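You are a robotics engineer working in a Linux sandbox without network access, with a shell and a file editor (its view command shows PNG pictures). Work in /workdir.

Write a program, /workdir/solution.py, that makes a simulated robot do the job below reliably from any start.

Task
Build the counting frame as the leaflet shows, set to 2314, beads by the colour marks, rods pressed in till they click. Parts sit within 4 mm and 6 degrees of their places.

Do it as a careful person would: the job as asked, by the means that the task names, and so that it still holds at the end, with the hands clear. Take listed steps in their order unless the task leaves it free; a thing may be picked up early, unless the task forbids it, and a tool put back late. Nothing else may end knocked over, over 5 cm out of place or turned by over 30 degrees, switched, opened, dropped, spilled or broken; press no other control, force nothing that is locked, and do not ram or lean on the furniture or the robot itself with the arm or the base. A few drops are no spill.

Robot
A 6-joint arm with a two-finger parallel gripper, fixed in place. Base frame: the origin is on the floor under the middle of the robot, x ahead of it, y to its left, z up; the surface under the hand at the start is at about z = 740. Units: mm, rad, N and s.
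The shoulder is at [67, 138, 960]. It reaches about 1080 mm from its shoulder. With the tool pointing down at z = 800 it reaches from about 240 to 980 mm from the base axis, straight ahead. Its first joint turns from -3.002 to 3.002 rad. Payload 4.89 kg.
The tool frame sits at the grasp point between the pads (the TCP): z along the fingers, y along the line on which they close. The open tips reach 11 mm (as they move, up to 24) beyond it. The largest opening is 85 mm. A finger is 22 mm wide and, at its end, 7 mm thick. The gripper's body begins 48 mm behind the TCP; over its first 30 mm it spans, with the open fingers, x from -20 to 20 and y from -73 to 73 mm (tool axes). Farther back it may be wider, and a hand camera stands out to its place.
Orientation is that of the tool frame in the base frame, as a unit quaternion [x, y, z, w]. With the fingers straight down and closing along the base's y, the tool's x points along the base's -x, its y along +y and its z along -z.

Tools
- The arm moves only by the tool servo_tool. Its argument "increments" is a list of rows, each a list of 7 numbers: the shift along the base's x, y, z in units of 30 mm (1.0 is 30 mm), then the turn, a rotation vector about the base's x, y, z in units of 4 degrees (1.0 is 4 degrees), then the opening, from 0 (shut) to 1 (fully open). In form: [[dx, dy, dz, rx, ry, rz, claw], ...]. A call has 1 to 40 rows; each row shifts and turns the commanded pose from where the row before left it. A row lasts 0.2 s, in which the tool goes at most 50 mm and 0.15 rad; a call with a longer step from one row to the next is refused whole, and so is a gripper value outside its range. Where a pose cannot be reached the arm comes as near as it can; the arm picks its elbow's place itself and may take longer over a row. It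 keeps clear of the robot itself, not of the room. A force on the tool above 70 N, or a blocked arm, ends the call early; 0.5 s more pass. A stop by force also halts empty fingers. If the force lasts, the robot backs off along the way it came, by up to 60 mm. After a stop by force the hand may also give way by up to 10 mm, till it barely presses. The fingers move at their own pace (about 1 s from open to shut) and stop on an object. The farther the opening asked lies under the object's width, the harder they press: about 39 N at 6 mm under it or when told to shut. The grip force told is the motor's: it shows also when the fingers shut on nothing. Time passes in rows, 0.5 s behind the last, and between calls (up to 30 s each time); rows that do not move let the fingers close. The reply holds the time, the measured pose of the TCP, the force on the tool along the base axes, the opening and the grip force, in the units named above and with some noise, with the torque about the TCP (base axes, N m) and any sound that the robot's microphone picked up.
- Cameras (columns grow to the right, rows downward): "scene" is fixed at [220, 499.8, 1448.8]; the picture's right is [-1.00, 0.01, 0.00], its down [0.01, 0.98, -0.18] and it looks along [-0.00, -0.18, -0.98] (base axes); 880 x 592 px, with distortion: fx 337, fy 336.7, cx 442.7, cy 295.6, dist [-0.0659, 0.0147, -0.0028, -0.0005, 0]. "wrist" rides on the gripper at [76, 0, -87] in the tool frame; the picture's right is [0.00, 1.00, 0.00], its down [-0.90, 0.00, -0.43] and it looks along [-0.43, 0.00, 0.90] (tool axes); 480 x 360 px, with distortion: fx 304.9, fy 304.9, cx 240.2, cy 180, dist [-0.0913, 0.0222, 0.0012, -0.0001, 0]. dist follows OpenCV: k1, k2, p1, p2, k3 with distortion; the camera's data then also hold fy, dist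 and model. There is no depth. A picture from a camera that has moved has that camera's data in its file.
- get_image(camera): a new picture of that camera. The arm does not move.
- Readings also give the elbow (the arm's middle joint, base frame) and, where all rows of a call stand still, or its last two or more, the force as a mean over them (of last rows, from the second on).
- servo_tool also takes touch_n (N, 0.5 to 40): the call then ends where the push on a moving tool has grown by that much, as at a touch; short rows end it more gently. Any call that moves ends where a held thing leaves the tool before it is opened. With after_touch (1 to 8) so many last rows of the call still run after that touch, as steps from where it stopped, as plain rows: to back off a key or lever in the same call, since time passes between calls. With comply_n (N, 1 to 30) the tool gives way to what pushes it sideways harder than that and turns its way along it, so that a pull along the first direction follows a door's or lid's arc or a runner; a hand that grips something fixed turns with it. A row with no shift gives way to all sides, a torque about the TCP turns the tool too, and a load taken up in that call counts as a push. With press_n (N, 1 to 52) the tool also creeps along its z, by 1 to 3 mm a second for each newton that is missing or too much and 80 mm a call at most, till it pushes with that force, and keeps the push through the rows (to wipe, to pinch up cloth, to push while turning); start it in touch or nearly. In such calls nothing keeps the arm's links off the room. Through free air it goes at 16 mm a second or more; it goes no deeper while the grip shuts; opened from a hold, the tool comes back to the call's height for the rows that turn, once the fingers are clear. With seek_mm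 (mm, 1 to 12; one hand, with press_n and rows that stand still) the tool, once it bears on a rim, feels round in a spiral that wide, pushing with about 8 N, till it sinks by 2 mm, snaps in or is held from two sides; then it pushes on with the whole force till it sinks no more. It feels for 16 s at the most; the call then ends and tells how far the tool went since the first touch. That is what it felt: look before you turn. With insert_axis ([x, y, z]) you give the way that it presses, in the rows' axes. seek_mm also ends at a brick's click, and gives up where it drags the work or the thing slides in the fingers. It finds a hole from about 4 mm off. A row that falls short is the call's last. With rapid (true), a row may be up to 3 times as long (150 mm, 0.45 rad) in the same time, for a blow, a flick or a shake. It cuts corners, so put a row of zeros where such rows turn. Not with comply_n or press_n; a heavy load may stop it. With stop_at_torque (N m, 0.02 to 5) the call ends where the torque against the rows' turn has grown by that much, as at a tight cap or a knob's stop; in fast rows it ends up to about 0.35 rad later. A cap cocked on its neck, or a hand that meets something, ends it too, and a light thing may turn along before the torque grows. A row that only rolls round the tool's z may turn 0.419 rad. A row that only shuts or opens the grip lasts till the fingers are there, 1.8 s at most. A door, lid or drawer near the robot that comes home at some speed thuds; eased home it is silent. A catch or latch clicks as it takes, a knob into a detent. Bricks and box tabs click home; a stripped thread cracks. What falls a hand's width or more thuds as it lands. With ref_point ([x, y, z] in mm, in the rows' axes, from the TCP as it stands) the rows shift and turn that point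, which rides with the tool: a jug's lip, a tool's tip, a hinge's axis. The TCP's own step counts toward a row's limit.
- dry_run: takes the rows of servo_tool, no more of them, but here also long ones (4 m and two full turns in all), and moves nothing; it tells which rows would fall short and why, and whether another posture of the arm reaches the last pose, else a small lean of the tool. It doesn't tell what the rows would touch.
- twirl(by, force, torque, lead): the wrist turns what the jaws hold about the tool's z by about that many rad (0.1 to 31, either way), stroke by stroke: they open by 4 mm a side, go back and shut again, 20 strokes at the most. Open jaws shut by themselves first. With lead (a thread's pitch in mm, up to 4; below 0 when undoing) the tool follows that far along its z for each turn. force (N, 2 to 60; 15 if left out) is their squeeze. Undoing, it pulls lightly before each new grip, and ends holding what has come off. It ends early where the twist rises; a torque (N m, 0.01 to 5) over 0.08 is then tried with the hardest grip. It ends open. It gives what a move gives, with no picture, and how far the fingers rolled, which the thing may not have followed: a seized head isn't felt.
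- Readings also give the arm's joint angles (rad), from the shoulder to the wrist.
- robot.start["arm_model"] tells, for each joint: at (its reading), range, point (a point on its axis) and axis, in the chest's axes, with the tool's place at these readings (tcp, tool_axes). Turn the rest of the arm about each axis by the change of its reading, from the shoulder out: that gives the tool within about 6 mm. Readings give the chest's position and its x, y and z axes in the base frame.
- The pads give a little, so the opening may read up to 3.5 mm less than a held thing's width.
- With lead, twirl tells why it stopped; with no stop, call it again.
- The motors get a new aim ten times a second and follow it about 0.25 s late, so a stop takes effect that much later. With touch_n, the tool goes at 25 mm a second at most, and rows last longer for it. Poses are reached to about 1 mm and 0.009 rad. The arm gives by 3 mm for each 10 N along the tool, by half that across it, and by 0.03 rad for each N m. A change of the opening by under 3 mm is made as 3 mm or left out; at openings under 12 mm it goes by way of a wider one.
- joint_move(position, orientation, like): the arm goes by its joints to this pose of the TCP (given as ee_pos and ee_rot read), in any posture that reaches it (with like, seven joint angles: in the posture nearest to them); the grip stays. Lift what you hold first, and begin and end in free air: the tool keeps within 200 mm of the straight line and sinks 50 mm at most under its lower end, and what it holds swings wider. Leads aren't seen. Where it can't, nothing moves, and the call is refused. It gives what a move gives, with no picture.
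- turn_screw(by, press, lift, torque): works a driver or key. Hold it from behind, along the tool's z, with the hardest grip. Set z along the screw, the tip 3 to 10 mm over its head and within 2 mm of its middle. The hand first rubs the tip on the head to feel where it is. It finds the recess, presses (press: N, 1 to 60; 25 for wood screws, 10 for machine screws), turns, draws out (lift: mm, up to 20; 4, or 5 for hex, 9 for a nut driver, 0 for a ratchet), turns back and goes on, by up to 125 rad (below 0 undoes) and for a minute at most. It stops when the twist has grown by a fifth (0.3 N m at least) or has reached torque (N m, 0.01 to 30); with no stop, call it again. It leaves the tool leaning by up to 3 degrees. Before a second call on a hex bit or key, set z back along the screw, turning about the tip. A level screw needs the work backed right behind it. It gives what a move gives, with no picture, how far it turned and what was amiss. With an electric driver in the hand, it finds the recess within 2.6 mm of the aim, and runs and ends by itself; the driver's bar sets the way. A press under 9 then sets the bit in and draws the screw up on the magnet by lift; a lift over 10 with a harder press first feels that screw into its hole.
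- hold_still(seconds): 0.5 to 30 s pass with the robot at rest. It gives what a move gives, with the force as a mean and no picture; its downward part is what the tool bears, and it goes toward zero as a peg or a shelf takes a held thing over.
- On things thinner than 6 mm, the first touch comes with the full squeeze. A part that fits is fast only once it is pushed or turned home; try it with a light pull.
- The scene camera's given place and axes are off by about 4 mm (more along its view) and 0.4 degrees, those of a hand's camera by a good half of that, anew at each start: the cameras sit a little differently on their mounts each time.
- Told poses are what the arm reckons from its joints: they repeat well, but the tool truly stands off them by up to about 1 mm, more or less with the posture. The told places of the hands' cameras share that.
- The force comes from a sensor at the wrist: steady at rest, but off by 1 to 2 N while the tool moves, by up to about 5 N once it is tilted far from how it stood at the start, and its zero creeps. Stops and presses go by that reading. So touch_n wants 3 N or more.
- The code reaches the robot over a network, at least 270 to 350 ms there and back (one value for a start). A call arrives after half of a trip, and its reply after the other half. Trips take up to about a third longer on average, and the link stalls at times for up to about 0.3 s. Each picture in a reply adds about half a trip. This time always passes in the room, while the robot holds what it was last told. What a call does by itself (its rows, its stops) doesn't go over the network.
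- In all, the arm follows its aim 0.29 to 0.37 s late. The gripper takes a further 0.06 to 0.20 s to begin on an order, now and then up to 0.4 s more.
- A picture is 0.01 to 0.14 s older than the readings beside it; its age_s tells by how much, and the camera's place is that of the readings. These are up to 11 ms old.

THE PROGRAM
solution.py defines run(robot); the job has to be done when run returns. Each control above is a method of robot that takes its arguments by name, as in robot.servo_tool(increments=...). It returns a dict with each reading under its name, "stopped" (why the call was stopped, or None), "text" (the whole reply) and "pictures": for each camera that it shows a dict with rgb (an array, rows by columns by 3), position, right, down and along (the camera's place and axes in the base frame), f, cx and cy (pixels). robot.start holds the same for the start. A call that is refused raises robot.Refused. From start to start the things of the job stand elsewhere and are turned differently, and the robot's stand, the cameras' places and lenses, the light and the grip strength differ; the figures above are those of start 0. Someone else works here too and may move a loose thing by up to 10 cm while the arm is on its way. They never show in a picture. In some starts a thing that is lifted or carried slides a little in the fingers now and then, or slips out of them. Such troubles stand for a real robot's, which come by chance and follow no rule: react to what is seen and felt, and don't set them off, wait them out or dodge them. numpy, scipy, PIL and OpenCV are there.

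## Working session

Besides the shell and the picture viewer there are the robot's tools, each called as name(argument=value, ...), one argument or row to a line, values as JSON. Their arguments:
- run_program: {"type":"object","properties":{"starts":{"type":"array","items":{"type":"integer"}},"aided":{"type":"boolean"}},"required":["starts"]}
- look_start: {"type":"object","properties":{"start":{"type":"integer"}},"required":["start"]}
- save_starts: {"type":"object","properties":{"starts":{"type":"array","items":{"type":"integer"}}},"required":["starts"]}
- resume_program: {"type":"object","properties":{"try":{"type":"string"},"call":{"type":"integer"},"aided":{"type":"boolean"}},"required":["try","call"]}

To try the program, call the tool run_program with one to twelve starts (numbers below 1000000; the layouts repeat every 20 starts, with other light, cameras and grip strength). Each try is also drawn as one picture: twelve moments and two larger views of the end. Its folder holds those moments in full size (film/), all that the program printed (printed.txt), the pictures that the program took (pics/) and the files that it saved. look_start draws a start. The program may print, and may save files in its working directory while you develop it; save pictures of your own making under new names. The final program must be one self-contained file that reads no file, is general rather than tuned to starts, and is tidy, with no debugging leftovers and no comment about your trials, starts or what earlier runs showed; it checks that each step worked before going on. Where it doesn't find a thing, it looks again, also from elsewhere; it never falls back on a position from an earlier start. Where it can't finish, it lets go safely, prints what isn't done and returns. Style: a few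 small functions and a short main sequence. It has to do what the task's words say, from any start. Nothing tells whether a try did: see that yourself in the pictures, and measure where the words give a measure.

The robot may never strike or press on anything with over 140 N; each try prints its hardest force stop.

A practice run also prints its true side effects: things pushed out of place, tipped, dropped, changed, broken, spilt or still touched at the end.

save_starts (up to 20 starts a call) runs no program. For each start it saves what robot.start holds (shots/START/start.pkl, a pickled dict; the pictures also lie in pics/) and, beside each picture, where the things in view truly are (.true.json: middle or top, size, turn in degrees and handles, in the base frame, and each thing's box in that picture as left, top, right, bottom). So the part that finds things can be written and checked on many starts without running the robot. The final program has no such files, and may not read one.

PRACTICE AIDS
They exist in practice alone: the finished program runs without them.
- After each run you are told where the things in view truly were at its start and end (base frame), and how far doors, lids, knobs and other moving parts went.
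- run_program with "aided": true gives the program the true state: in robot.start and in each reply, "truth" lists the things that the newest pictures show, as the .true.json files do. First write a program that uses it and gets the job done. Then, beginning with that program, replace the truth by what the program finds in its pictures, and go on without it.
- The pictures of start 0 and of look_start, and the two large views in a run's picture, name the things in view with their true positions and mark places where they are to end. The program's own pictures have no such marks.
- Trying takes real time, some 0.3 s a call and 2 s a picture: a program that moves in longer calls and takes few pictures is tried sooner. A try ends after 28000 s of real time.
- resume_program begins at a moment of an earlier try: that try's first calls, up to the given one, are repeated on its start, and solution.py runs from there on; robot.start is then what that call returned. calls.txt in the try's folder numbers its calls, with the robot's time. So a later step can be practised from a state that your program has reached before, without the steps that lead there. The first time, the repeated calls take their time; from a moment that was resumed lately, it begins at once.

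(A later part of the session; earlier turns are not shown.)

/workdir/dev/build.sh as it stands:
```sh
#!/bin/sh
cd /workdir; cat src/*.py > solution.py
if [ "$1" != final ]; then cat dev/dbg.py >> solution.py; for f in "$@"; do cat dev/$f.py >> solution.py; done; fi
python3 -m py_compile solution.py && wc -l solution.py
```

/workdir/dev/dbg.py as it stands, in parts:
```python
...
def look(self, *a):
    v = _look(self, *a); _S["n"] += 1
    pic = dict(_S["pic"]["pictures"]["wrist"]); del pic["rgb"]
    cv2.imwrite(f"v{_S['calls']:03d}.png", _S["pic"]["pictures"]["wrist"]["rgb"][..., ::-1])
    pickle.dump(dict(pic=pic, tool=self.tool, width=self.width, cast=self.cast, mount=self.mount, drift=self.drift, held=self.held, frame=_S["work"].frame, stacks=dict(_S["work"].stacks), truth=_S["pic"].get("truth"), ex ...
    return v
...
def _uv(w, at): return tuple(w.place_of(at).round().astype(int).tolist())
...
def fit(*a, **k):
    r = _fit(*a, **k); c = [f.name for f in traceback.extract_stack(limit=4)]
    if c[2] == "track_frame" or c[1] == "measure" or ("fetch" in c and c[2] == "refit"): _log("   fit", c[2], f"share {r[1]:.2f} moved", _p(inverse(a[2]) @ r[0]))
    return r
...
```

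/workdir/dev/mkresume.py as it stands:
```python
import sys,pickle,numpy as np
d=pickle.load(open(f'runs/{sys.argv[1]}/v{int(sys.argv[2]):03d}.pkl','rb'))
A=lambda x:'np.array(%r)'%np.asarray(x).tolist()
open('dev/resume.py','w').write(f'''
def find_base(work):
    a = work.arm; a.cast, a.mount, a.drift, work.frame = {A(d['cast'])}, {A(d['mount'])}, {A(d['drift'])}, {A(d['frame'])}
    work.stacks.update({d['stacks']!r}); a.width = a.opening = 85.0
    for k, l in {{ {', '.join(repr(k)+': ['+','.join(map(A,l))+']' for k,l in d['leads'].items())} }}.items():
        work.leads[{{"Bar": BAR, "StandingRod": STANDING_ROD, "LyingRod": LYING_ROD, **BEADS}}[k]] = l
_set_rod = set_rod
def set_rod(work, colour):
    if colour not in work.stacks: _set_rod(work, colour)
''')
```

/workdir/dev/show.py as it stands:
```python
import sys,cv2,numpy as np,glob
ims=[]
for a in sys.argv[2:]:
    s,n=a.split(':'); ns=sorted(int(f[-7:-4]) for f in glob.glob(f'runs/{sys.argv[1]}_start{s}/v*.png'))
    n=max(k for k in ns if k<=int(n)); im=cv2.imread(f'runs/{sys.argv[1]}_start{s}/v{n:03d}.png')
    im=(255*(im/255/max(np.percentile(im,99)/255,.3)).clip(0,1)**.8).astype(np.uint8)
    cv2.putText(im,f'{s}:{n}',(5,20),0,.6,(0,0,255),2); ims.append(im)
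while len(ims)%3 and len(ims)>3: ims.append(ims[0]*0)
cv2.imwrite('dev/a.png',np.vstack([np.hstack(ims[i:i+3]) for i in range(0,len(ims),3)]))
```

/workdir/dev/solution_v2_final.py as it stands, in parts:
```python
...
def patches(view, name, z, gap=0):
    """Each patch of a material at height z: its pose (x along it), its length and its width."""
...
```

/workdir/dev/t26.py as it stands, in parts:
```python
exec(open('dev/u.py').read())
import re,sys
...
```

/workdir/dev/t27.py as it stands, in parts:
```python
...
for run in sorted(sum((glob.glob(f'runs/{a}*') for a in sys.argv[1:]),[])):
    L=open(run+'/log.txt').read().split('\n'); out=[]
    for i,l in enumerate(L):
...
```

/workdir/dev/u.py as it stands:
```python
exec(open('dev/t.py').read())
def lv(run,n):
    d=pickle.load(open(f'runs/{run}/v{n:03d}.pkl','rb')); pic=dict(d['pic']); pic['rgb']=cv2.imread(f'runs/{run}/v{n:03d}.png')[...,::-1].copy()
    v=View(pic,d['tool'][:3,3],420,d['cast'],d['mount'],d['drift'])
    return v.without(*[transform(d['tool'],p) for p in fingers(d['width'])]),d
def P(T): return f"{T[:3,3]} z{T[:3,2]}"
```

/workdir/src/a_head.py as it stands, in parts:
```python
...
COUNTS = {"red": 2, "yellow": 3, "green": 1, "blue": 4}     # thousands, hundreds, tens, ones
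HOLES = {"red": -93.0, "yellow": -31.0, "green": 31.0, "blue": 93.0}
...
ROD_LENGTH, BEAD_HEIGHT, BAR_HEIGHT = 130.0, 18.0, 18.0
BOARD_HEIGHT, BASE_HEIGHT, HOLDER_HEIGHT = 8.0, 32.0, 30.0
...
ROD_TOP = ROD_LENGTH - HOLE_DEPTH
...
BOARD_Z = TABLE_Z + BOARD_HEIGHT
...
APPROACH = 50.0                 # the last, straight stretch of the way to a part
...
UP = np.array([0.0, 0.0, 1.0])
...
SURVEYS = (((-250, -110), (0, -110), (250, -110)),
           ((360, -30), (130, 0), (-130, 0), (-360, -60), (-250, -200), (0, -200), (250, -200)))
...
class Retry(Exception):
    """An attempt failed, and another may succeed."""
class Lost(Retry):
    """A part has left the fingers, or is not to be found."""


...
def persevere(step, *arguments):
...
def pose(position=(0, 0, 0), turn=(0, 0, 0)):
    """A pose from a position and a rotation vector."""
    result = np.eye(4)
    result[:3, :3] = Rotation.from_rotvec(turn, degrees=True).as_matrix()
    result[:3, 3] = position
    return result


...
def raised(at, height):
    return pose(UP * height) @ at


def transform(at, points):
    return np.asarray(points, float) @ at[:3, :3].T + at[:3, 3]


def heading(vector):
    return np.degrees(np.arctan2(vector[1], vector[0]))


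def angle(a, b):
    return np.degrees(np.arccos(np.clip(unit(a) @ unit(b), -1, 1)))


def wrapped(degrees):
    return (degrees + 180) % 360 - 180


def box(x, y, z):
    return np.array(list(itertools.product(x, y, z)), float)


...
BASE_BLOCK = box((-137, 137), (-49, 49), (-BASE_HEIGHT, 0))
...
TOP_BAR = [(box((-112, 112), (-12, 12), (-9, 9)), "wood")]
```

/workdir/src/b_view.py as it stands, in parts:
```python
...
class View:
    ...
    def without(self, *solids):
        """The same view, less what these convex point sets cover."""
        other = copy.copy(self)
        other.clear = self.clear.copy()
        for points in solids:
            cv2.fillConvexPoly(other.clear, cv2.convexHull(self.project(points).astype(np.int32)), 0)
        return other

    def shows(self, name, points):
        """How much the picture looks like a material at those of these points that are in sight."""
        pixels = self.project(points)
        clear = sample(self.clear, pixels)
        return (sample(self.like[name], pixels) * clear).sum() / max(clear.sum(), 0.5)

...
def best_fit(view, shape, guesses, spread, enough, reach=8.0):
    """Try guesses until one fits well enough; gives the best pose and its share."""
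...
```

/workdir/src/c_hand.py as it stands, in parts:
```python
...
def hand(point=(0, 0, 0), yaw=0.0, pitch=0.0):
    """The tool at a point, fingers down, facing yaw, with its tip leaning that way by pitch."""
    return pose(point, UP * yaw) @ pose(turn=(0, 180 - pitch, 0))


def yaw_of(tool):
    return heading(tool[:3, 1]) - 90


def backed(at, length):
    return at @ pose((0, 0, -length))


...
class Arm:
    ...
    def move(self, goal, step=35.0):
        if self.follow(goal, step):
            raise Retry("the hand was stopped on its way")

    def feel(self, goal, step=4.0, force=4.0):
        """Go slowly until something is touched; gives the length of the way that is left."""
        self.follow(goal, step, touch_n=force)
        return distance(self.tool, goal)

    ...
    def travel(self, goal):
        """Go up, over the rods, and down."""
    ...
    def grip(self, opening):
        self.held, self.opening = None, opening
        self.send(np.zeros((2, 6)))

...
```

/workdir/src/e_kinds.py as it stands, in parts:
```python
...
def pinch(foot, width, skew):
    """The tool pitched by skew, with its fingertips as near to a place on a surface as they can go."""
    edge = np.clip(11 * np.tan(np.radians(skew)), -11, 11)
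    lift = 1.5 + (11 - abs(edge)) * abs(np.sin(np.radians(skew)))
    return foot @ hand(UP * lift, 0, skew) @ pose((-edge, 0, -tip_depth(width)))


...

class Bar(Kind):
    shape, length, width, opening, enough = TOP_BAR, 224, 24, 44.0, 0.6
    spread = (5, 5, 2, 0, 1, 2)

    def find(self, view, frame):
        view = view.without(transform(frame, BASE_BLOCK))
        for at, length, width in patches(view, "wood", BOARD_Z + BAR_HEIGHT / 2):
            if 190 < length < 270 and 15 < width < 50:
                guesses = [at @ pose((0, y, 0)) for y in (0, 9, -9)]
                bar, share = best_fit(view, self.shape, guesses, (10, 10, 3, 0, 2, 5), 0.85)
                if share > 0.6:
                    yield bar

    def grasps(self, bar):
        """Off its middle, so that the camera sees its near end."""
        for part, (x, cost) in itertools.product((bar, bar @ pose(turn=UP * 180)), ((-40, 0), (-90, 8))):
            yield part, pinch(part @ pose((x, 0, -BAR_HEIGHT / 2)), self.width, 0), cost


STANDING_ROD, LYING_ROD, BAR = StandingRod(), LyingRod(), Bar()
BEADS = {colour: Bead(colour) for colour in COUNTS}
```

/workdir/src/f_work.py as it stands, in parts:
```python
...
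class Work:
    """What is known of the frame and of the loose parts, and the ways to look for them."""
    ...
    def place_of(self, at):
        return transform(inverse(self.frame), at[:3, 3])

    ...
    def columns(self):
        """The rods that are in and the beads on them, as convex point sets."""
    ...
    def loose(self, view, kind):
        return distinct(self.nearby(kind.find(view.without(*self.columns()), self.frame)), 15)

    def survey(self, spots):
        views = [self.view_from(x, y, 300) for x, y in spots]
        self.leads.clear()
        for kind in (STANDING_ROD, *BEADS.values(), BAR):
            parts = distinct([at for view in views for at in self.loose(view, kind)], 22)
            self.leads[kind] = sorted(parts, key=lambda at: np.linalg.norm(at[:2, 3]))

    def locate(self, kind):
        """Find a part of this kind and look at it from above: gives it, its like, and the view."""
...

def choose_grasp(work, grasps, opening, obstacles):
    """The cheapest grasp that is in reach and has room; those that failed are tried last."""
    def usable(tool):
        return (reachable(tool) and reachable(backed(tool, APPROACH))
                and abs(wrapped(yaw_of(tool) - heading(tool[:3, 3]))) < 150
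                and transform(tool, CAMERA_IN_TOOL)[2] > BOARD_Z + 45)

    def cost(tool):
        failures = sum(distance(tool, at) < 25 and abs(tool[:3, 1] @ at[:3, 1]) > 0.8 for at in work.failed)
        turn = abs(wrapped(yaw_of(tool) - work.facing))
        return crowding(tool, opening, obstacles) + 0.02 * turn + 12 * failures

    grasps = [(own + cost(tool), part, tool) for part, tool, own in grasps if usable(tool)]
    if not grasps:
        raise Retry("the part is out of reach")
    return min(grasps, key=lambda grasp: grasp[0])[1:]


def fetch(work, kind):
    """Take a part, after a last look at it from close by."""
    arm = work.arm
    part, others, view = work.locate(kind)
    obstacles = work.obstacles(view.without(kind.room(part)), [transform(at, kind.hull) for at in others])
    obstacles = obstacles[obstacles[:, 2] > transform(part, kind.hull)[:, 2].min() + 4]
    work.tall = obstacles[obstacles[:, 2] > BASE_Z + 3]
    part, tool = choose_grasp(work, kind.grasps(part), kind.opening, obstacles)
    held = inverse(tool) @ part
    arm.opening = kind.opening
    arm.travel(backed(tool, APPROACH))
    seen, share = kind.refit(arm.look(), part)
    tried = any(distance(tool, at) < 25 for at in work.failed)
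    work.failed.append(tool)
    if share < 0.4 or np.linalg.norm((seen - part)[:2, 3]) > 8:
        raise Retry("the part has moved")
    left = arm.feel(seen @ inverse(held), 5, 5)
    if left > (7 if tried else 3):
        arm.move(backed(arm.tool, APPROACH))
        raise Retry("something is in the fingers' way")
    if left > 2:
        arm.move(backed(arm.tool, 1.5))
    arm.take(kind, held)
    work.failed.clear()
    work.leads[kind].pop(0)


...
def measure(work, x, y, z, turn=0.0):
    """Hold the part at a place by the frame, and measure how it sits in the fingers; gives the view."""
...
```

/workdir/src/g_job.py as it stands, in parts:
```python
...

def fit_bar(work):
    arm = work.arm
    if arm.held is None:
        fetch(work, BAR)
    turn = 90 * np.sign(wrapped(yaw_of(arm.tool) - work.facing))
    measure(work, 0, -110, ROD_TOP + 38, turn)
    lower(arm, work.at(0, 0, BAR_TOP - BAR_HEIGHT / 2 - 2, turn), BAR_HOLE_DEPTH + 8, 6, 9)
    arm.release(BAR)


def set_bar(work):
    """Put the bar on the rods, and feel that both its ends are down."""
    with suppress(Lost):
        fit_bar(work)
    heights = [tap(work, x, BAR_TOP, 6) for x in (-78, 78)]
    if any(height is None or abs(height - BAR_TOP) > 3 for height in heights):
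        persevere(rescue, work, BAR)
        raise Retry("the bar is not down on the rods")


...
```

View /workdir/dev/a.png

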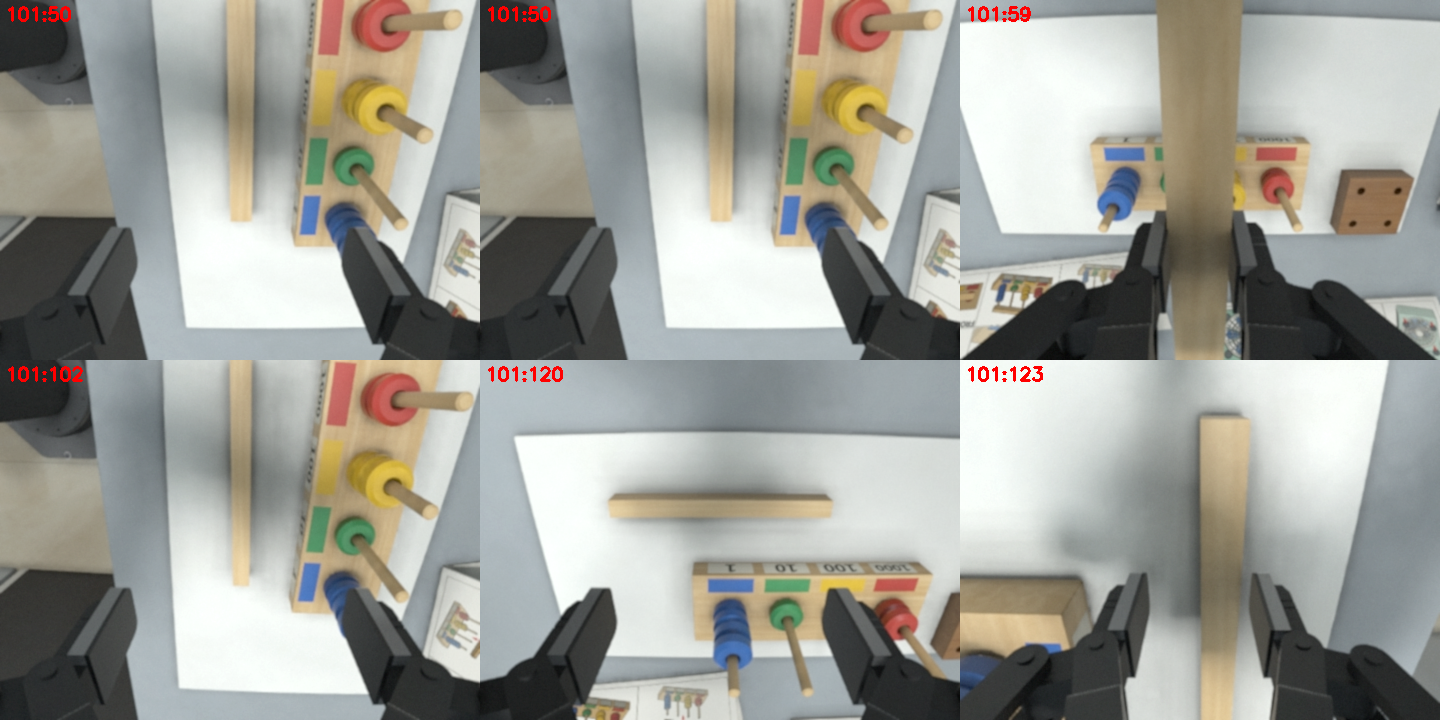

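```bash
cd /workdir && cat > dev/sub.py <<'E'
def sub(f,a,b):
    f=f if '/' in f else next(iter(__import__('glob').glob(f'src/{f}_*.py')))
    s=open(f).read(); assert s.count(a)==1,(f,a,s.count(a)); open(f,'w').write(s.replace(a,b))
E
python3 - <<'E'
exec(open('dev/sub.py').read())
s=open('src/e_kinds.py').read()
i=s.index('class Bar(Kind)'); j=s.index('STANDING_ROD, LYING_ROD, BAR')
s=s[:i]+'''class Bar(Kind):
    shape, length, width, opening, enough = TOP_BAR, 224, 24, 44.0, 0.6
    spread = (5, 5, 2, 0, 1, 2)

    def find(self, view, frame):
        view = view.without(transform(frame, BASE_BLOCK))
        for at, length, width in patches(view, "wood", BOARD_Z + BAR_HEIGHT / 2):
            if 190 < length < 270 and 15 < width < 50:
                share, bar = max((self.rolled(view, at, roll) for roll in (0, 90)), key=lambda fit: fit[0])
                holes, between = (view.shows("hole", transform(bar, box(xs, (0,), (BAR_HEIGHT / 2,))))
                                  for xs in (HOLES.values(), (-62, 0, 62)))
                if share > 0.6:
                    yield bar @ pose(turn=(180 * (holes > between + 0.3), 0, 0))

    def rolled(self, view, at, roll):
        """How well the bar fits when it is rolled this far about its length, and its pose."""
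        stance = pose(turn=(roll, 0, 0))
        guesses = [at @ pose((0, y, roll / 30)) for y in (0, 9, -9)]
        shape = [(transform(stance, self.hull), "wood")]
        bar, share = best_fit(view, shape, guesses, (10, 10, 1, 0, 2, 5), 0.85)
        return share, bar @ stance

    def grasps(self, bar):
        """Off its middle, so that the camera sees its near end; by its upper half if it is to be rolled."""
        depth = BAR_HEIGHT / 2 if angle(bar[:3, 2], UP) < 45 else 0
        for part, (x, cost) in itertools.product((bar, bar @ pose(turn=UP * 180)), ((-40, 0), (-90, 8))):
            foot = pose(transform(part, (x, 0, 0)) - UP * depth, UP * heading(part[:3, 0]))
            yield part, pinch(foot, self.width, 0), cost


'''+s[j:]
open('src/e_kinds.py','w').write(s)
sub('g','''def fit_bar(work):
''','''def roll_bar(work, turn):
    """Stand the held bar on its front edge, and tip it over onto its next face."""
    arm, spot = work.arm, work.at(0, -110, -BASE_HEIGHT)
    tool = spot @ pose(turn=(0, -45, 0)) @ hand(yaw=turn)
    tool = raised(tool, BOARD_Z - transform(tool, arm.load)[:, 2].min())
    arm.travel(raised(tool, 40))
    arm.feel(raised(tool, -12), 3)
    arm.move(raised(arm.tool, 2))
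    arm.grip(arm.width + 6)
    arm.move(pose(-25 * spot[:3, 0]) @ arm.tool, 5)
    arm.move(backed(arm.tool, APPROACH), 15)
    work.leads[BAR].insert(0, spot)


def fit_bar(work):
''')
sub('g','''    measure(work, 0, -110, ROD_TOP + 38, turn)
''','''    if angle(arm.held[:3, 2], -UP) > 45 or arm.width < BAR.width - 4:
        roll_bar(work, turn)
        raise Retry("the bar lay the wrong way up")
    measure(work, 0, -110, ROD_TOP + 38, turn)
''')
sub('dev/mkresume.py',"work.stacks.update({d['stacks']!r})","work.stacks.update(COUNTS)")
E
python3 dev/mkresume.py 017_start101 312; dev/build.sh resume; cat > dev/t28.py <<'E'
exec(open('dev/u.py').read())
for run,n in [('019_start101',n) for n in (24,68,120,126,132)]+[('018_start110',337)]:
  try: v,d=lv(run,n)
  except Exception as e: print(e); continue
  w=Work.__new__(Work); w.frame=d['frame']; w.stacks=d['stacks']
  vv=v.without(*w.columns(),transform(w.frame,BASE_BLOCK))
  for at,l,wd in patches(vv,'wood',BOARD_Z+9):
    if l>150: print(n,l,wd,[(round(s,2),w.place_of(b).round(1)) for s,b in (BAR.rolled(vv,at,r) for r in (0,90))])
  print([(w.place_of(b).round(), round(angle(b[:3,2],UP))) for b in w.loose(v,BAR)])
E
python3 dev/t28.py
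```

```text
1289 solution.py
24 231.80543518066406 30.602088928222656 [(np.float64(1.0), array([  -0.6, -134.8,  -22.8])), (np.float64(0.8), array([  -4.6, -133.6,  -21.6]))]
[(array([  -1., -135.,  -23.]), 0)]
68 231.10255432128906 30.284259796142578 [(np.float64(1.0), array([ 102.6, -119.8,  -23.1])), (np.float64(0.75), array([  98. , -119.7,  -19.1]))]
[(array([ 103., -120.,  -23.]), 1)]
120 235.34521484375 26.041629791259766 [(np.float64(0.48), array([ 105.1, -116.8,  -23. ])), (np.float64(1.0), array([ 103.4, -119.7,  -19.7]))]
[(array([ 103., -120.,  -20.]), 90)]
126 235.34521484375 24.62741470336914 [(np.float64(0.48), array([ 104.8, -116.9,  -22.5])), (np.float64(1.0), array([ 103.9, -119.7,  -19.7]))]
[(array([ 104., -120.,  -20.]), 90)]
132 235.34521484375 26.0416259765625 [(np.float64(0.49), array([ 105.3, -117.1,  -23.9])), (np.float64(1.0), array([ 103.7, -119.9,  -19.5]))]
[(array([ 104., -120.,  -19.]), 90)]
[Errno 2] No such file or directory: 'runs/018_start110/v337.pkl'
```

```bash
cd /workdir && cat > dev/t29.py <<'E'
exec(open('dev/u.py').read())
import re,sys
for run in sorted(glob.glob('runs/01[04578]_*')):
    try: L=open(run+'/log.txt').read().split('\n')
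    except: continue
    ns=[int(l[1:].split()[0]) for l in L if 'choose_grasp' in l and 'held [-40' in l][:1]
    for n in ns:
      try: v,d=lv(run[5:],n)
      except Exception as e: continue
      w=Work.__new__(Work); w.frame=d['frame']; w.stacks=d['stacks']
      vv=v.without(*w.columns(),transform(w.frame,BASE_BLOCK))
      for at,l,wd in patches(vv,'wood',BOARD_Z+9):
        if 190<l<270:
            r=[BAR.rolled(vv,at,r) for r in (0,90)]; bar=r[0][1]
            h=[vv.shows("hole", transform(bar, box(xs, (0,), (9,)))) for xs in (HOLES.values(), (-62, 0, 62))]
            print(run[5:],[float(round(s,2)) for s,b in r],round(h[0]-h[1],2), end=' | ')
E
python3 dev/t29.py; python3 dev/mkresume.py 019_start101 120;  dev/build.sh resume; sed -n '428,434p' runs/019_start101/calls.txt
```

```text
010_start16 [1.0, 0.54] -0.08 | 010_start3 [1.0, 0.77] -0.17 | 010_start5 [1.0, 0.54] -0.09 | 010_start7 [1.0, 0.76] -0.06 | 010_start8 [1.0, 0.53] -0.07 | 014_start3 [1.0, 0.83] -0.17 | 014_start6 [1.0, 0.77] -0.16 | 015_start1 [1.0, 0.71] -0.08 | 015_start14 [1.0, 0.73] -0.09 | 015_start15 [1.0, 0.83] -0.07 | 015_start2 [1.0, 0.54] -0.06 | 015_start20 [1.0, 0.54] -0.06 | 015_start53 [1.0, 0.68] -0.18 | 017_start100 [1.0, 0.63] -0.05 | 017_start101 [1.0, 0.8] -0.1 | 017_start106 [1.0, 0.53] -0.09 | 018_start110 [1.0, 0.72] -0.14 | 018_start111 [1.0, 0.77] -0.06 | 018_start112 [1.0, 0.54] -0.11 | 018_start113 [1.0, 0.54] -0.1 | 018_start114 [1.0, 0.54] -0.09 | 018_start115 [1.0, 0.67] -0.09 | 1289 solution.py
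428 823.4 s servo_tool
429 824.8 s servo_tool
430 826.5 s servo_tool
431 830.2 s servo_tool
432 830.5 s get_image
433 834.3 s servo_tool
434 836.0 s servo_tool
```

resume_program(
  try="019_start101",
  call=429,
  aided=true,
)

```text
start 101: the program ran to its end; ended at 1032 s after 98 calls; force stops 0; side effects: none; picture: runs/020_start101/film.png
truly, at the start (base frame, mm): counting bead middle [735.0, 318.0, 757.0], turned -45.0 degrees; counting bead middle [253.0, 542.0, 757.0], turned 46.0 degrees; counting bead middle [750.0, 189.0, 757.0], turned -31.0 degrees; counting bead middle [318.0, 559.0, 757.0], turned -45.0 degrees; counting bead middle [590.0, 180.0, 757.0], turned -45.0 degrees; counting bead middle [832.0, 223.0, 753.0], turned 69.0 degrees; counting bead middle [366.0, 496.0, 757.0], turned -45.0 degrees; counting bead middle [683.0, 112.0, 757.0], turned -72.0 degrees; counting bead middle [317.0, 437.0, 757.0], turned -45.0 degrees; counting bead middle [665.0, 247.0, 757.0], turned -45.0 degrees; top bar middle [460.0, 318.0, 757.0], turned -42.0 degrees; wooden rod middle [380.0, 615.0, 821.0], turned -135.0 degrees; wooden rod middle [417.0, 652.0, 821.0], turned -135.0 degrees; wooden rod middle [417.0, 578.0, 821.0], turned -135.0 degrees; wooden rod middle [454.0, 615.0, 821.0], turned -135.0 degrees; craft board middle [527.0, 385.0, 744.0], turned -45.0 degrees
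truly, at the end (base frame, mm): counting bead middle [490.0, 479.0, 807.0], turned -135.0 degrees; counting bead middle [489.0, 480.0, 789.0], turned 24.0 degrees; counting bead middle [532.0, 436.0, 825.0], turned -117.0 degrees; counting bead middle [533.0, 436.0, 807.0], turned -134.0 degrees; counting bead middle [533.0, 436.0, 789.0], turned -148.0 degrees; counting bead middle [577.0, 392.0, 789.0], turned -118.0 degrees; counting bead middle [620.0, 348.0, 807.0], turned 45.0 degrees; counting bead middle [620.0, 349.0, 825.0], turned 21.0 degrees; counting bead middle [621.0, 347.0, 789.0], turned 45.0 degrees; counting bead middle [621.0, 349.0, 843.0], turned 23.0 degrees; top bar middle [555.0, 413.0, 888.0], turned -45.0 degrees; wooden rod middle [621.0, 348.0, 825.0], turned -135.0 degrees; wooden rod middle [489.0, 479.0, 825.0], turned -135.0 degrees; wooden rod middle [577.0, 392.0, 825.0], turned -135.0 degrees; counting frame base middle [555.0, 414.0, 764.0], turned -45.0 degrees; craft board middle [527.0, 385.0, 744.0], turned -45.0 degrees
calls 98 t 1031.9 events SLIP@15 SLIP@41 rescueBar@41:part slipped out of the  set_bar@65:bar is not down on the r
```

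```bash
cd /workdir && grep -v "settle\|fit \|touch_n" runs/020_start101/log.txt | cut -c1-170 | head -60; python3 dev/show.py 020 101:2 101:5 101:30 101:34 101:47 101:68
```

```text
[0 825] add_bead ['red', 1] 
[0 825] add_bead ['red', 2] 
[0 825] add_bead ['yellow', 1] 
[0 825] add_bead ['yellow', 2] 
[0 825] add_bead ['yellow', 3] 
[0 825] add_bead ['green', 1] 
[0 825] add_bead ['blue', 1] 
[0 825] add_bead ['blue', 2] 
[0 825] add_bead ['blue', 3] 
[0 825] add_bead ['blue', 4] 
[7 837] survey [] {'StandingRod': [], 'red': [], 'yellow': [], 'green': [], 'blue': [], 'Bar': [(95, -112, -24)]}
[9 844] choose_grasp [] part (95, -112, -23) tilt 0 yaw -75 held [-40.     0.    16.94] [-0.    0.49  0.  ] crowd -0.0
[13 853] feel [5, 5] left 0.8 err [-0.02 -0.73 -0.26]
[15 856]    servo {} [508.6 285.8 809.5] F [-0.1, 0.6, -0.1] w 0.0 stopped ['stopped in row 3: the held thing left the tool; the commanded pose is now the measured one']
[15 856] fetch ['Bar'] RAISED Lost('the part slipped out of the fingers')
[20 867] feel [2] left 0.6 err [ 0.31 -0.36  0.38]
[21 868] tap [-78, 6] None
[26 878] feel [2] left 0.2 err [ 0.   -0.15 -0.12]
[27 879] tap [78, 6] None
[29 882] sticks ['Bar'] []
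[31 887] sticks ['Bar'] [((90, -115, -12), 105)]
[33 891] sticks ['Bar'] [((90, -115, -12), 105)]
[35 893] sticks ['Bar'] [((94, -114, -12), 105)]
[35 893] make_room ['Bar'] False
[35 893] choose_grasp [38] part (94, -114, -27) tilt 0 yaw -75 held [ 0.   0.  20.6] [-0. -0. -0.] crowd -0.0
[38 907] feel [] left 7.9 err [-0.33 -0.1   7.9 ]
[41 911]    servo {} [541.  266.4 807.8] F [0.3, 0.3, -0.7] w 0.0 stopped ['stopped in row 3: the held thing left the tool; the commanded pose is now the measured one']
[41 911] take_stick ['Bar'] RAISED Lost('the part slipped out of the fingers')
[41 911] rescue ['Bar'] RAISED Lost('the part slipped out of the fingers')
[44 916] sticks ['Bar'] []
[46 920] sticks ['Bar'] [((90, -118, -12), 105)]
[48 925] sticks ['Bar'] [((90, -116, -12), 105)]
[50 927] sticks ['Bar'] [((94, -115, -12), 105)]
[50 927] make_room ['Bar'] False
[50 927] choose_grasp [38] part (94, -115, -27) tilt 0 yaw -75 held [25.   4.  20.6] [-0. -0. -0.] crowd -0.0
[53 941] feel [] left 8.0 err [0.72 0.06 8.  ]
[56 945] take_stick ['Bar'] 24.1
[62 962] feel [3] left 7.5 err [ 0.15 -0.39  7.48]
[65 966] put_down [] (220, -119, 45)
[65 966] rescue ['Bar'] 
[65 966] set_bar [] RAISED Retry('the bar is not down on the rods')
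[68 971] choose_grasp [] part (195, -119, -23) tilt 0 yaw 90 held [-40.     0.    16.86] [ 0.    0.37 -0.  ] crowd -0.0
[72 981] feel [5, 5] left 0.7 err [-0.06 -0.07 -0.69]
[74 985] fetch ['Bar'] 24.1
[77 990] carry []  ((236, -119) 34) ((236, -119) 45) ((40, -110) 45) ((40, -110) 171)
[78 990] measure [0, -110] held [-40.2   -0.3   17.13] [0.06 0.32 0.  ] frame [555.06 414.02 779.71] [ -0.     0.   -44.99]
[81 996] feel [3] left 2.0 err [-0.05 -0.13  1.98]
[87 1012] feel [2] left 5.7 err [0.1  0.23 5.69]
[88 1014]    servo {'press_n': 6, 'insert_axis': [0, 0, -1]} [500.1 469.5 920.8] F [-0.7, 0.0, 5.0] w 0.0  []
[89 1015] tap [-78, 6] 116.58721408760164
[95 1025] feel [2] left 5.6 err [0.18 0.03 5.59]
[96 1027]    servo {'press_n': 6, 'insert_axis': [0, 0, -1]} [610.5 359.  920.7] F [-0.6, 0.1, 4.9] w 0.0  []
[97 1028] tap [78, 6] 116.48721710477116
[97 1028] set_bar [] Traceback (most recent call last):
  File "/workdir/dev/show.py", line 5, in <module>
    n=max(k for k in ns if k<=int(n)); im=cv2.imread(f'runs/{sys.argv[1]}_start{s}/v{n:03d}.png')
ValueError: max() iterable argument is empty
```

View /workdir/dev/a.png

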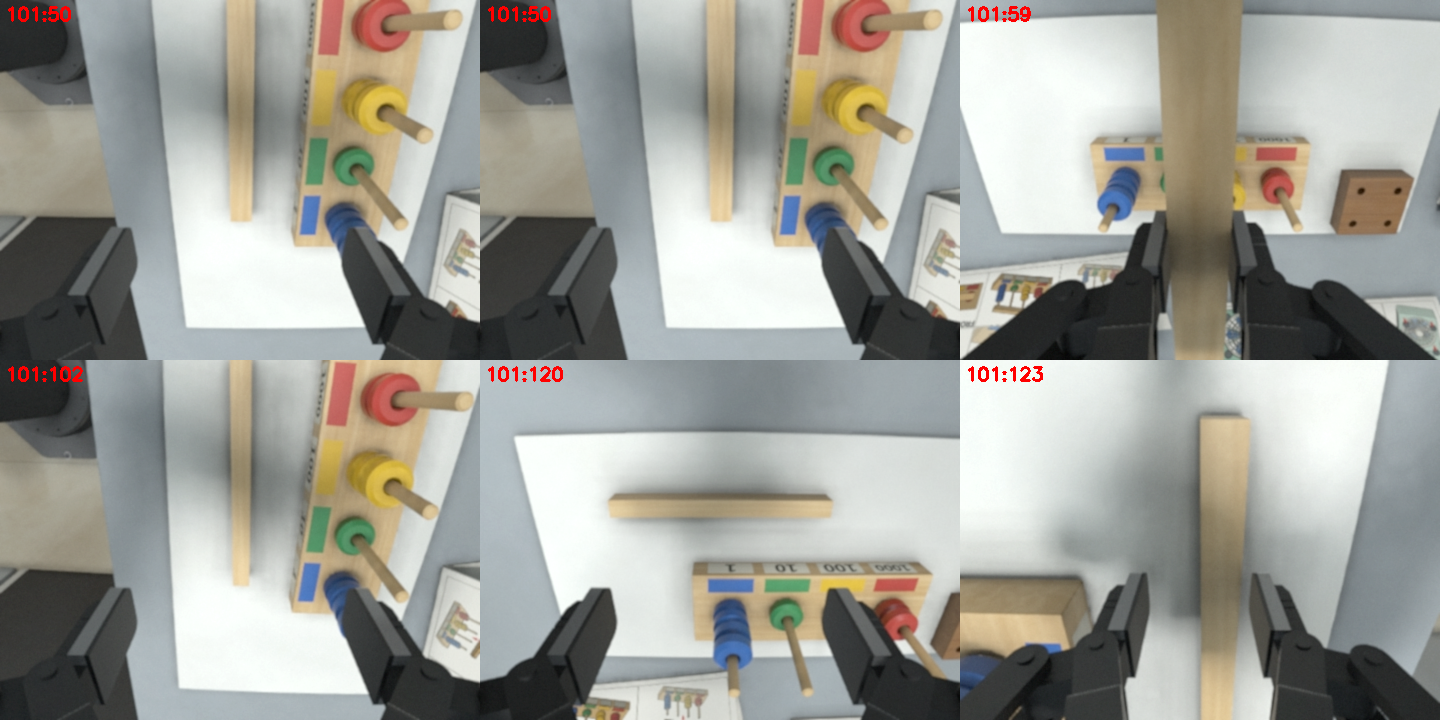

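```bash
cd /workdir && python3 - <<'E'
exec(open('dev/sub.py').read())
sub('g','''        persevere(rescue, work, BAR)
''','''        work.survey(SURVEYS[0])
        if len(work.failed) > 1 or not work.leads[BAR]:
            persevere(rescue, work, BAR)
''')
sub('f','''raise Retry("something is in the fingers' way")''','''raise Lost("something is in the fingers' way")''')
sub('a','"""A part has left the fingers, or is not to be found."""','"""A part has left the fingers, or cannot be found or got at."""')
E
cat > dev/rollbar.py <<'E'

_fit_bar = fit_bar
def fit_bar(work):
    if not _S.get("rolled"):
        fetch(work, BAR); _S["rolled"] = True
        roll_bar(work, 90 * np.sign(wrapped(yaw_of(work.arm.tool) - work.facing)))
    _fit_bar(work)
E
echo '_wrap(None, "roll_bar")' > /tmp/l; sed -i '/^_wrap(None, "make_room"/r /tmp/l' dev/dbg.py
python3 dev/mkresume.py 018_start113 $(grep "choose_grasp.*held \[-40" runs/018_start113/log.txt | head -1 | sed 's/\[\([0-9]*\).*/\1/'); dev/build.sh resume rollbar; grep "add_bead \['blue', 4\]" runs/018_*/log.txt
```

```text
1299 solution.py
runs/018_start110/log.txt:[331 616] add_bead ['blue', 4] 
runs/018_start111/log.txt:[374 675] add_bead ['blue', 4] 
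runs/018_start112/log.txt:[370 698] add_bead ['blue', 4] RAISED Retry('the part does not go in')
runs/018_start112/log.txt:[412 760] add_bead ['blue', 4] RAISED Retry('the part does not go in')
runs/018_start112/log.txt:[421 781] add_bead ['blue', 4] RAISED Retry('the bead sat crooked in the fingers')
runs/018_start112/log.txt:[469 862] add_bead ['blue', 4] RAISED Retry('the part does not go in')
runs/018_start112/log.txt:[499 910] add_bead ['blue', 4] 
runs/018_start113/log.txt:[333 643] add_bead ['blue', 4] 
runs/018_start114/log.txt:[330 627] add_bead ['blue', 4] 
runs/018_start115/log.txt:[321 631] add_bead ['blue', 4] 
```

resume_program(
  try="018_start113",
  call=333,
  aided=true,
)

```text
start 113: the program ran to its end; ended at 742 s after 52 calls; force stops 0; side effects: none; picture: runs/021_start113/film.png
truly, at the start (base frame, mm): counting bead middle [877.0, 389.0, 757.0], turned -45.0 degrees; counting bead middle [379.0, 581.0, 757.0], turned 97.0 degrees; counting bead middle [898.0, 272.0, 757.0], turned -33.0 degrees; counting bead middle [459.0, 629.0, 757.0], turned -45.0 degrees; counting bead middle [732.0, 251.0, 757.0], turned -45.0 degrees; counting bead middle [967.0, 214.0, 749.0], turned 97.0 degrees; counting bead middle [508.0, 567.0, 757.0], turned -45.0 degrees; counting bead middle [839.0, 184.0, 757.0], turned -50.0 degrees; counting bead middle [458.0, 508.0, 757.0], turned -45.0 degrees; counting bead middle [806.0, 318.0, 757.0], turned -45.0 degrees; top bar middle [601.0, 389.0, 757.0], turned -42.0 degrees; wooden rod middle [522.0, 686.0, 821.0], turned -135.0 degrees; wooden rod middle [558.0, 723.0, 821.0], turned -135.0 degrees; wooden rod middle [558.0, 649.0, 821.0], turned -135.0 degrees;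 wooden rod middle [595.0, 686.0, 821.0], turned -135.0 degrees; room door lever middle [971.0, -209.0, 1021.0], turned to -0.0 degrees (shut 0.0, open 40.0)
truly, at the end (base frame, mm): counting bead middle [630.0, 551.0, 807.0], turned -125.0 degrees; counting bead middle [630.0, 550.0, 789.0], turned -8.0 degrees; counting bead middle [675.0, 506.0, 825.0], turned -117.0 degrees; counting bead middle [675.0, 507.0, 807.0], turned -135.0 degrees; counting bead middle [675.0, 507.0, 789.0], turned -120.0 degrees; counting bead middle [718.0, 463.0, 789.0], turned -174.0 degrees; counting bead middle [763.0, 420.0, 807.0], turned 46.0 degrees; counting bead middle [761.0, 418.0, 825.0], turned 39.0 degrees; counting bead middle [761.0, 419.0, 789.0], turned 46.0 degrees; counting bead middle [762.0, 420.0, 843.0], turned 44.0 degrees; top bar middle [696.0, 485.0, 888.0], turned -45.0 degrees; wooden rod middle [762.0, 419.0, 825.0], turned -135.0 degrees; wooden rod middle [631.0, 550.0, 825.0], turned -135.0 degrees; wooden rod middle [718.0, 463.0, 825.0], turned -135.0 degrees; counting frame base middle [696.0, 485.0, 764.0], turned -45.0 degrees; craft board middle [668.0, 456.0, 744.0], turned -45.0 degrees
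truly, parts that move: room door lever turns from 0 (shut) to 40 (open) degrees: -0 at the start, -0 to -0 on the way, -0 at the end
calls 52 t 741.9 events
```

```bash
cd /workdir && R=$(ls -d runs/0*_start113 | tail -1); grep -v "settle\|fit \|touch_n\|add_bead" $R/log.txt | cut -c1-170 | head -60
```

```text
[2 645] choose_grasp [] part (0, -135, -23) tilt 0 yaw -87 held [-40.    -0.    16.34] [-0.   -0.38 -0.  ] crowd -0.0
[6 655] feel [5, 5] left 0.9 err [ 0.39 -0.17  0.84]
[8 659] fetch ['Bar'] 23.9
[12 669] feel [3] left 15.1 err [-0.35  0.06 15.08]
[16 675] roll_bar [] 
[21 683] choose_grasp [] part (39, -91, -23) tilt 0 yaw -90 held [-40.    -0.    16.74] [-0.   0.2  0. ] crowd 10.5
[25 693] feel [5, 5] left 0.4 err [-0.38  0.22 -0.06]
[27 697] fetch ['Bar'] 23.9
[30 701] carry []  ((-1, -90) 35) ((-1, -90) 45) ((-40, -110) 45) ((-40, -110) 172)
[31 701] measure [0, -110] held [-40.46   0.34  17.26] [-0.18  0.6   0.07] frame [696.31 485.2  780.71] [ -0.     0.   -44.96]
[36 710] feel [3] left 1.8 err [0.28 0.22 1.75]
[42 722] feel [2] left 5.6 err [ 0.18 -0.12  5.59]
[43 724]    servo {'press_n': 6, 'insert_axis': [0, 0, -1]} [641.4 540.3 921.8] F [-0.8, -0.3, 5.5] w 0.0  []
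[44 725] tap [-78, 6] 116.59314633872611
[49 734] feel [2] left 5.8 err [0.39 0.41 5.79]
[50 737]    servo {'press_n': 6, 'insert_axis': [0, 0, -1]} [751.7 430.4 921.9] F [-0.5, 0.2, 7.2] w 0.0  []
[51 738] tap [78, 6] 116.69314903516135
[51 738] set_bar [] 
```

```bash
cd /workdir && cat > dev/rollbar.py <<'E'

_fit_bar = fit_bar
def fit_bar(work):
    if not _S.get("rolled"):
        BAR.grasps = lambda bar: [(p, raised(t, 9), c) for p, t, c in Bar.grasps(BAR, bar)]
        fetch(work, BAR); _S["rolled"] = True; del BAR.grasps
        roll_bar(work, 90 * np.sign(wrapped(yaw_of(work.arm.tool) - work.facing)))
    _fit_bar(work)
E
dev/build.sh resume rollbar
```

```text
1300 solution.py
```

resume_program(
  try="018_start113",
  call=333,
  aided=true,
)

```text
start 113: the program ran to its end; ended at 745 s after 54 calls; force stops 0; side effects: none; picture: runs/022_start113/film.png
truly, at the start (base frame, mm): counting bead middle [877.0, 389.0, 757.0], turned -45.0 degrees; counting bead middle [379.0, 581.0, 757.0], turned 97.0 degrees; counting bead middle [898.0, 272.0, 757.0], turned -33.0 degrees; counting bead middle [459.0, 629.0, 757.0], turned -45.0 degrees; counting bead middle [732.0, 251.0, 757.0], turned -45.0 degrees; counting bead middle [967.0, 214.0, 749.0], turned 97.0 degrees; counting bead middle [508.0, 567.0, 757.0], turned -45.0 degrees; counting bead middle [839.0, 184.0, 757.0], turned -50.0 degrees; counting bead middle [458.0, 508.0, 757.0], turned -45.0 degrees; counting bead middle [806.0, 318.0, 757.0], turned -45.0 degrees; top bar middle [601.0, 389.0, 757.0], turned -42.0 degrees; wooden rod middle [522.0, 686.0, 821.0], turned -135.0 degrees; wooden rod middle [558.0, 723.0, 821.0], turned -135.0 degrees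; wooden rod middle [558.0, 649.0, 821.0], turned -135.0 degrees; wooden rod middle [595.0, 686.0, 821.0], turned -135.0 degrees; room door lever middle [971.0, -209.0, 1021.0], turned to -0.0 degrees (shut 0.0, open 40.0)
truly, at the end (base frame, mm): counting bead middle [630.0, 551.0, 807.0], turned -125.0 degrees; counting bead middle [630.0, 549.0, 789.0], turned -8.0 degrees; counting bead middle [675.0, 506.0, 825.0], turned -117.0 degrees; counting bead middle [675.0, 507.0, 807.0], turned -135.0 degrees; counting bead middle [675.0, 507.0, 789.0], turned -120.0 degrees; counting bead middle [718.0, 463.0, 789.0], turned -174.0 degrees; counting bead middle [763.0, 420.0, 807.0], turned 46.0 degrees; counting bead middle [761.0, 418.0, 825.0], turned 39.0 degrees; counting bead middle [761.0, 419.0, 789.0], turned 46.0 degrees; counting bead middle [762.0, 420.0, 843.0], turned 45.0 degrees; top bar middle [696.0, 485.0, 888.0], turned -45.0 degrees; wooden rod middle [762.0, 419.0, 825.0], turned -135.0 degrees; wooden rod middle [631.0, 550.0, 825.0], turned -135.0 degrees; wooden rod middle [718.0, 463.0, 825.0], turned -135.0 degrees; counting frame base middle [696.0, 485.0, 764.0], turned -45.0 degrees; craft board middle [668.0, 456.0, 744.0], turned -45.0 degrees
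truly, parts that move: room door lever turns from 0 (shut) to 40 (open) degrees: -0 at the start, -0 to -0 on the way, -0 at the end
calls 54 t 744.8 events
```

```bash
cd /workdir && R=$(ls -d runs/0*_start113 | tail -1); grep -v "settle\|fit \|touch_n\|add_bead" $R/log.txt | cut -c1-170 | head -60
```

```text
[2 645] choose_grasp [] part (0, -135, -23) tilt 0 yaw -87 held [-40.    -0.    25.48] [-0.   -0.18 -0.  ] crowd -0.0
[6 655] feel [5, 5] left 0.4 err [ 0.26  0.06 -0.31]
[8 658] fetch ['Bar'] 23.9
[12 669] feel [3] left 12.4 err [-0.05 -0.04 12.39]
[16 676] roll_bar [] 
[21 684] choose_grasp [] part (39, -87, -23) tilt 0 yaw -89 held [-40.     0.    16.45] [-0.   -0.21 -0.  ] crowd 12.4
[25 694] feel [5, 5] left 1.4 err [-1.06 -0.13 -0.88]
[27 697] fetch ['Bar'] 23.9
[30 702] carry []  ((-1, -88) 35) ((-2, -88) 95) ((-40, -110) 95) ((-40, -110) 172)
[31 702] measure [0, -110] held [-40.69   0.07  16.14] [-0.08  0.29 -0.28] frame [696.43 485.13 780.71] [ -0.     0.   -44.95]
[36 711] feel [3] left 2.2 err [0.01 0.55 2.16]
[43 724] feel [2] left 5.7 err [ 0.27 -0.35  5.69]
[44 726]    servo {'press_n': 6, 'insert_axis': [0, 0, -1]} [641.6 540.  921.9] F [-0.5, 0.1, 6.1] w 0.0  []
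[45 727] tap [-78, 6] 116.69304795495498
[51 738] feel [2] left 5.8 err [ 0.47 -0.02  5.79]
[52 740]    servo {'press_n': 6, 'insert_axis': [0, 0, -1]} [752.1 430.  921.9] F [-1.0, 0.3, 7.1] w 0.0  []
[53 741] tap [78, 6] 116.69305065759124
[53 741] set_bar [] 
```

```bash
cd /workdir && python3 - <<'E'
exec(open('dev/sub.py').read())
sub('g','''    arm.move(raised(arm.tool, 2))
    arm.grip(arm.width + 6)
''','''    arm.grip(arm.width + 4)
''')
sub('g','pose(turn=(0, -45, 0)) @ hand(yaw=turn)','pose(turn=(0, -40, 0)) @ hand(yaw=turn)')
sub('g','work.at(0, -110, -BASE_HEIGHT)','work.at(0, -125, -BASE_HEIGHT)')
E
dev/build.sh resume rollbar
```

```text
1299 solution.py
```

resume_program(
  try="018_start113",
  call=333,
  aided=true,
)

```text
start 113: the program ran to its end; ended at 803 s after 79 calls; force stops 0; side effects: none; picture: runs/023_start113/film.png
truly, at the start (base frame, mm): counting bead middle [877.0, 389.0, 757.0], turned -45.0 degrees; counting bead middle [379.0, 581.0, 757.0], turned 97.0 degrees; counting bead middle [898.0, 272.0, 757.0], turned -33.0 degrees; counting bead middle [459.0, 629.0, 757.0], turned -45.0 degrees; counting bead middle [732.0, 251.0, 757.0], turned -45.0 degrees; counting bead middle [967.0, 214.0, 749.0], turned 97.0 degrees; counting bead middle [508.0, 567.0, 757.0], turned -45.0 degrees; counting bead middle [839.0, 184.0, 757.0], turned -50.0 degrees; counting bead middle [458.0, 508.0, 757.0], turned -45.0 degrees; counting bead middle [806.0, 318.0, 757.0], turned -45.0 degrees; top bar middle [601.0, 389.0, 757.0], turned -42.0 degrees; wooden rod middle [522.0, 686.0, 821.0], turned -135.0 degrees; wooden rod middle [558.0, 723.0, 821.0], turned -135.0 degrees; wooden rod middle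 [558.0, 649.0, 821.0], turned -135.0 degrees; wooden rod middle [595.0, 686.0, 821.0], turned -135.0 degrees; room door lever middle [971.0, -209.0, 1021.0], turned to -0.0 degrees (shut 0.0, open 40.0)
truly, at the end (base frame, mm): counting bead middle [630.0, 551.0, 807.0], turned -125.0 degrees; counting bead middle [630.0, 550.0, 789.0], turned -8.0 degrees; counting bead middle [675.0, 506.0, 825.0], turned -117.0 degrees; counting bead middle [675.0, 507.0, 807.0], turned -135.0 degrees; counting bead middle [675.0, 507.0, 789.0], turned -120.0 degrees; counting bead middle [719.0, 463.0, 789.0], turned -174.0 degrees; counting bead middle [763.0, 420.0, 807.0], turned 46.0 degrees; counting bead middle [761.0, 418.0, 825.0], turned 39.0 degrees; counting bead middle [761.0, 419.0, 789.0], turned 46.0 degrees; counting bead middle [762.0, 420.0, 843.0], turned 44.0 degrees; top bar middle [697.0, 485.0, 888.0], turned -45.0 degrees; wooden rod middle [762.0, 419.0, 825.0], turned -135.0 degrees; wooden rod middle [631.0, 550.0, 825.0], turned -135.0 degrees; wooden rod middle [718.0, 463.0, 825.0], turned -135.0 degrees; counting frame base middle [696.0, 485.0, 764.0], turned -45.0 degrees; craft board middle [668.0, 456.0, 744.0], turned -45.0 degrees
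truly, parts that move: room door lever turns from 0 (shut) to 40 (open) degrees: -0 at the start, -0 to -0 on the way, -0 at the end
calls 79 t 802.8 events SLIP@27 set_bar@44:bar is not down on the r
```

```bash
cd /workdir && R=$(ls -d runs/0*_start113 | tail -1); grep -v "settle\|fit \|touch_n\|add_bead" $R/log.txt | cut -c1-170 | head -60
```

```text
[2 645] choose_grasp [] part (0, -135, -23) tilt 0 yaw -87 held [-40.     0.    25.45] [ 0.   -0.22  0.  ] crowd -0.0
[6 655] feel [5, 5] left 1.2 err [-0.64  0.22  0.94]
[8 658] fetch ['Bar'] 23.9
[12 669] feel [3] left 13.3 err [ 0.54  0.08 13.27]
[15 674] roll_bar [] 
[20 683] choose_grasp [] part (39, -104, -23) tilt 0 yaw -89 held [-40.     0.    16.31] [ 0.   -0.41  0.  ] crowd -0.0
[24 693] feel [5, 5] left 0.7 err [-0.33 -0.55 -0.23]
[26 696] fetch ['Bar'] 20.5
[27 697]    servo {} [622.6 410.6 811.6] F [-0.3, 0.1, -0.1] w 0.0 stopped ['stopped in row 1: the held thing left the tool; the commanded pose is now the measured one']
[27 697] carry [] RAISED Lost('the part slipped out of the fingers')
[27 697] measure [0, -110] RAISED Lost('the part slipped out of the fingers')
[32 708] feel [2] left 0.9 err [ 0.02  0.59 -0.61]
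[33 709] tap [-78, 6] None
[37 719] feel [2] left 0.6 err [ 0.55  0.04 -0.11]
[38 720] tap [78, 6] None
[44 731] survey [] {'StandingRod': [], 'red': [], 'yellow': [], 'green': [], 'blue': [], 'Bar': [(37, -103, -20)]}
[44 731] set_bar [] RAISED Retry('the bar is not down on the rods')
[46 738] choose_grasp [] part (36, -104, -23) tilt 0 yaw 90 held [-40.     0.    16.93] [-0.    0.48  0.  ] crowd -0.0
[50 748] feel [5, 5] left 0.6 err [0.36 0.4  0.37]
[52 751] fetch ['Bar'] 23.9
[55 756] carry []  ((77, -103) 36) ((77, -103) 45) ((40, -110) 45) ((40, -110) 172)
[56 756] measure [0, -110] held [-39.72   0.07  17.83] [-0.07  0.54 -0.32] frame [696.69 485.24 780.73] [ -0.     0.   -44.99]
[61 764] feel [3] left 2.2 err [0.42 0.08 2.12]
[68 782] feel [2] left 5.6 err [0.27 0.61 5.57]
[69 784]    servo {'press_n': 6, 'insert_axis': [0, 0, -1]} [641.9 541.1 921.8] F [-0.7, -0.9, 5.9] w 0.0  []
[70 785] tap [-78, 6] 116.570919454668
[76 796] feel [2] left 5.6 err [-0.76  0.4   5.57]
[77 798]    servo {'press_n': 6, 'insert_axis': [0, 0, -1]} [751.2 430.6 921.8] F [-0.5, 0.0, 5.5] w 0.0  []
[78 799] tap [78, 6] 116.57092220194033
[78 799] set_bar [] 
```

```bash
cd /workdir && cat > dev/rollbar.py <<'E'

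def _roll(work, turn, roll, more, push):
    arm, spot = work.arm, work.at(0, -125, -BASE_HEIGHT)
    tool = spot @ pose(turn=(0, -roll, 0)) @ hand(yaw=turn)
    tool = raised(tool, BOARD_Z - transform(tool, arm.load)[:, 2].min())
    arm.travel(raised(tool, 40))
    left = arm.feel(raised(tool, -12), 3)
    arm.grip(arm.width + more)
    arm.move(pose(-push[0] * spot[:3, 0] + UP * push[1]) @ arm.tool, 3)
    arm.look()
    arm.move(backed(arm.tool, APPROACH), 15)
    work.leads[BAR].insert(0, spot)
    return left
def set_bar(work):
    trials = [(12, 58, 3, (15, 3)), (9, 52, 3, (18, 3)), (6, 42, 4, (20, 9)), (12, 55, 3, (15, 0)), (7.5, 47, 3, (20, 6)), (12, 62, 3, (10, 3))]
    for k in range(11):
        if not trials: break
        try:
            part, _, _ = work.locate(BAR); tilt = round(angle(part[:3, 2], UP))
            lift, *how = (9, 45, 4, (20, 3)) if 45 < tilt < 135 else trials.pop(0)
            BAR.grasps = lambda bar: [(p, raised(t, lift - 9 * (tilt > 45)), c) for p, t, c in Bar.grasps(BAR, bar)]
            fetch(work, BAR); w = work.arm.width
            left = _roll(work, 90 * np.sign(wrapped(yaw_of(work.arm.tool) - work.facing)), *how)
            print(_S["calls"], "from", tilt, _uv(work, part), "w", w, lift, how, "left", round(left, 1))
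        except Retry as e: print(repr(e))
    part, _, _ = work.locate(BAR); print("end", round(angle(part[:3, 2], UP)), _uv(work, part))
E
dev/build.sh resume rollbar
```

```text
1317 solution.py
```

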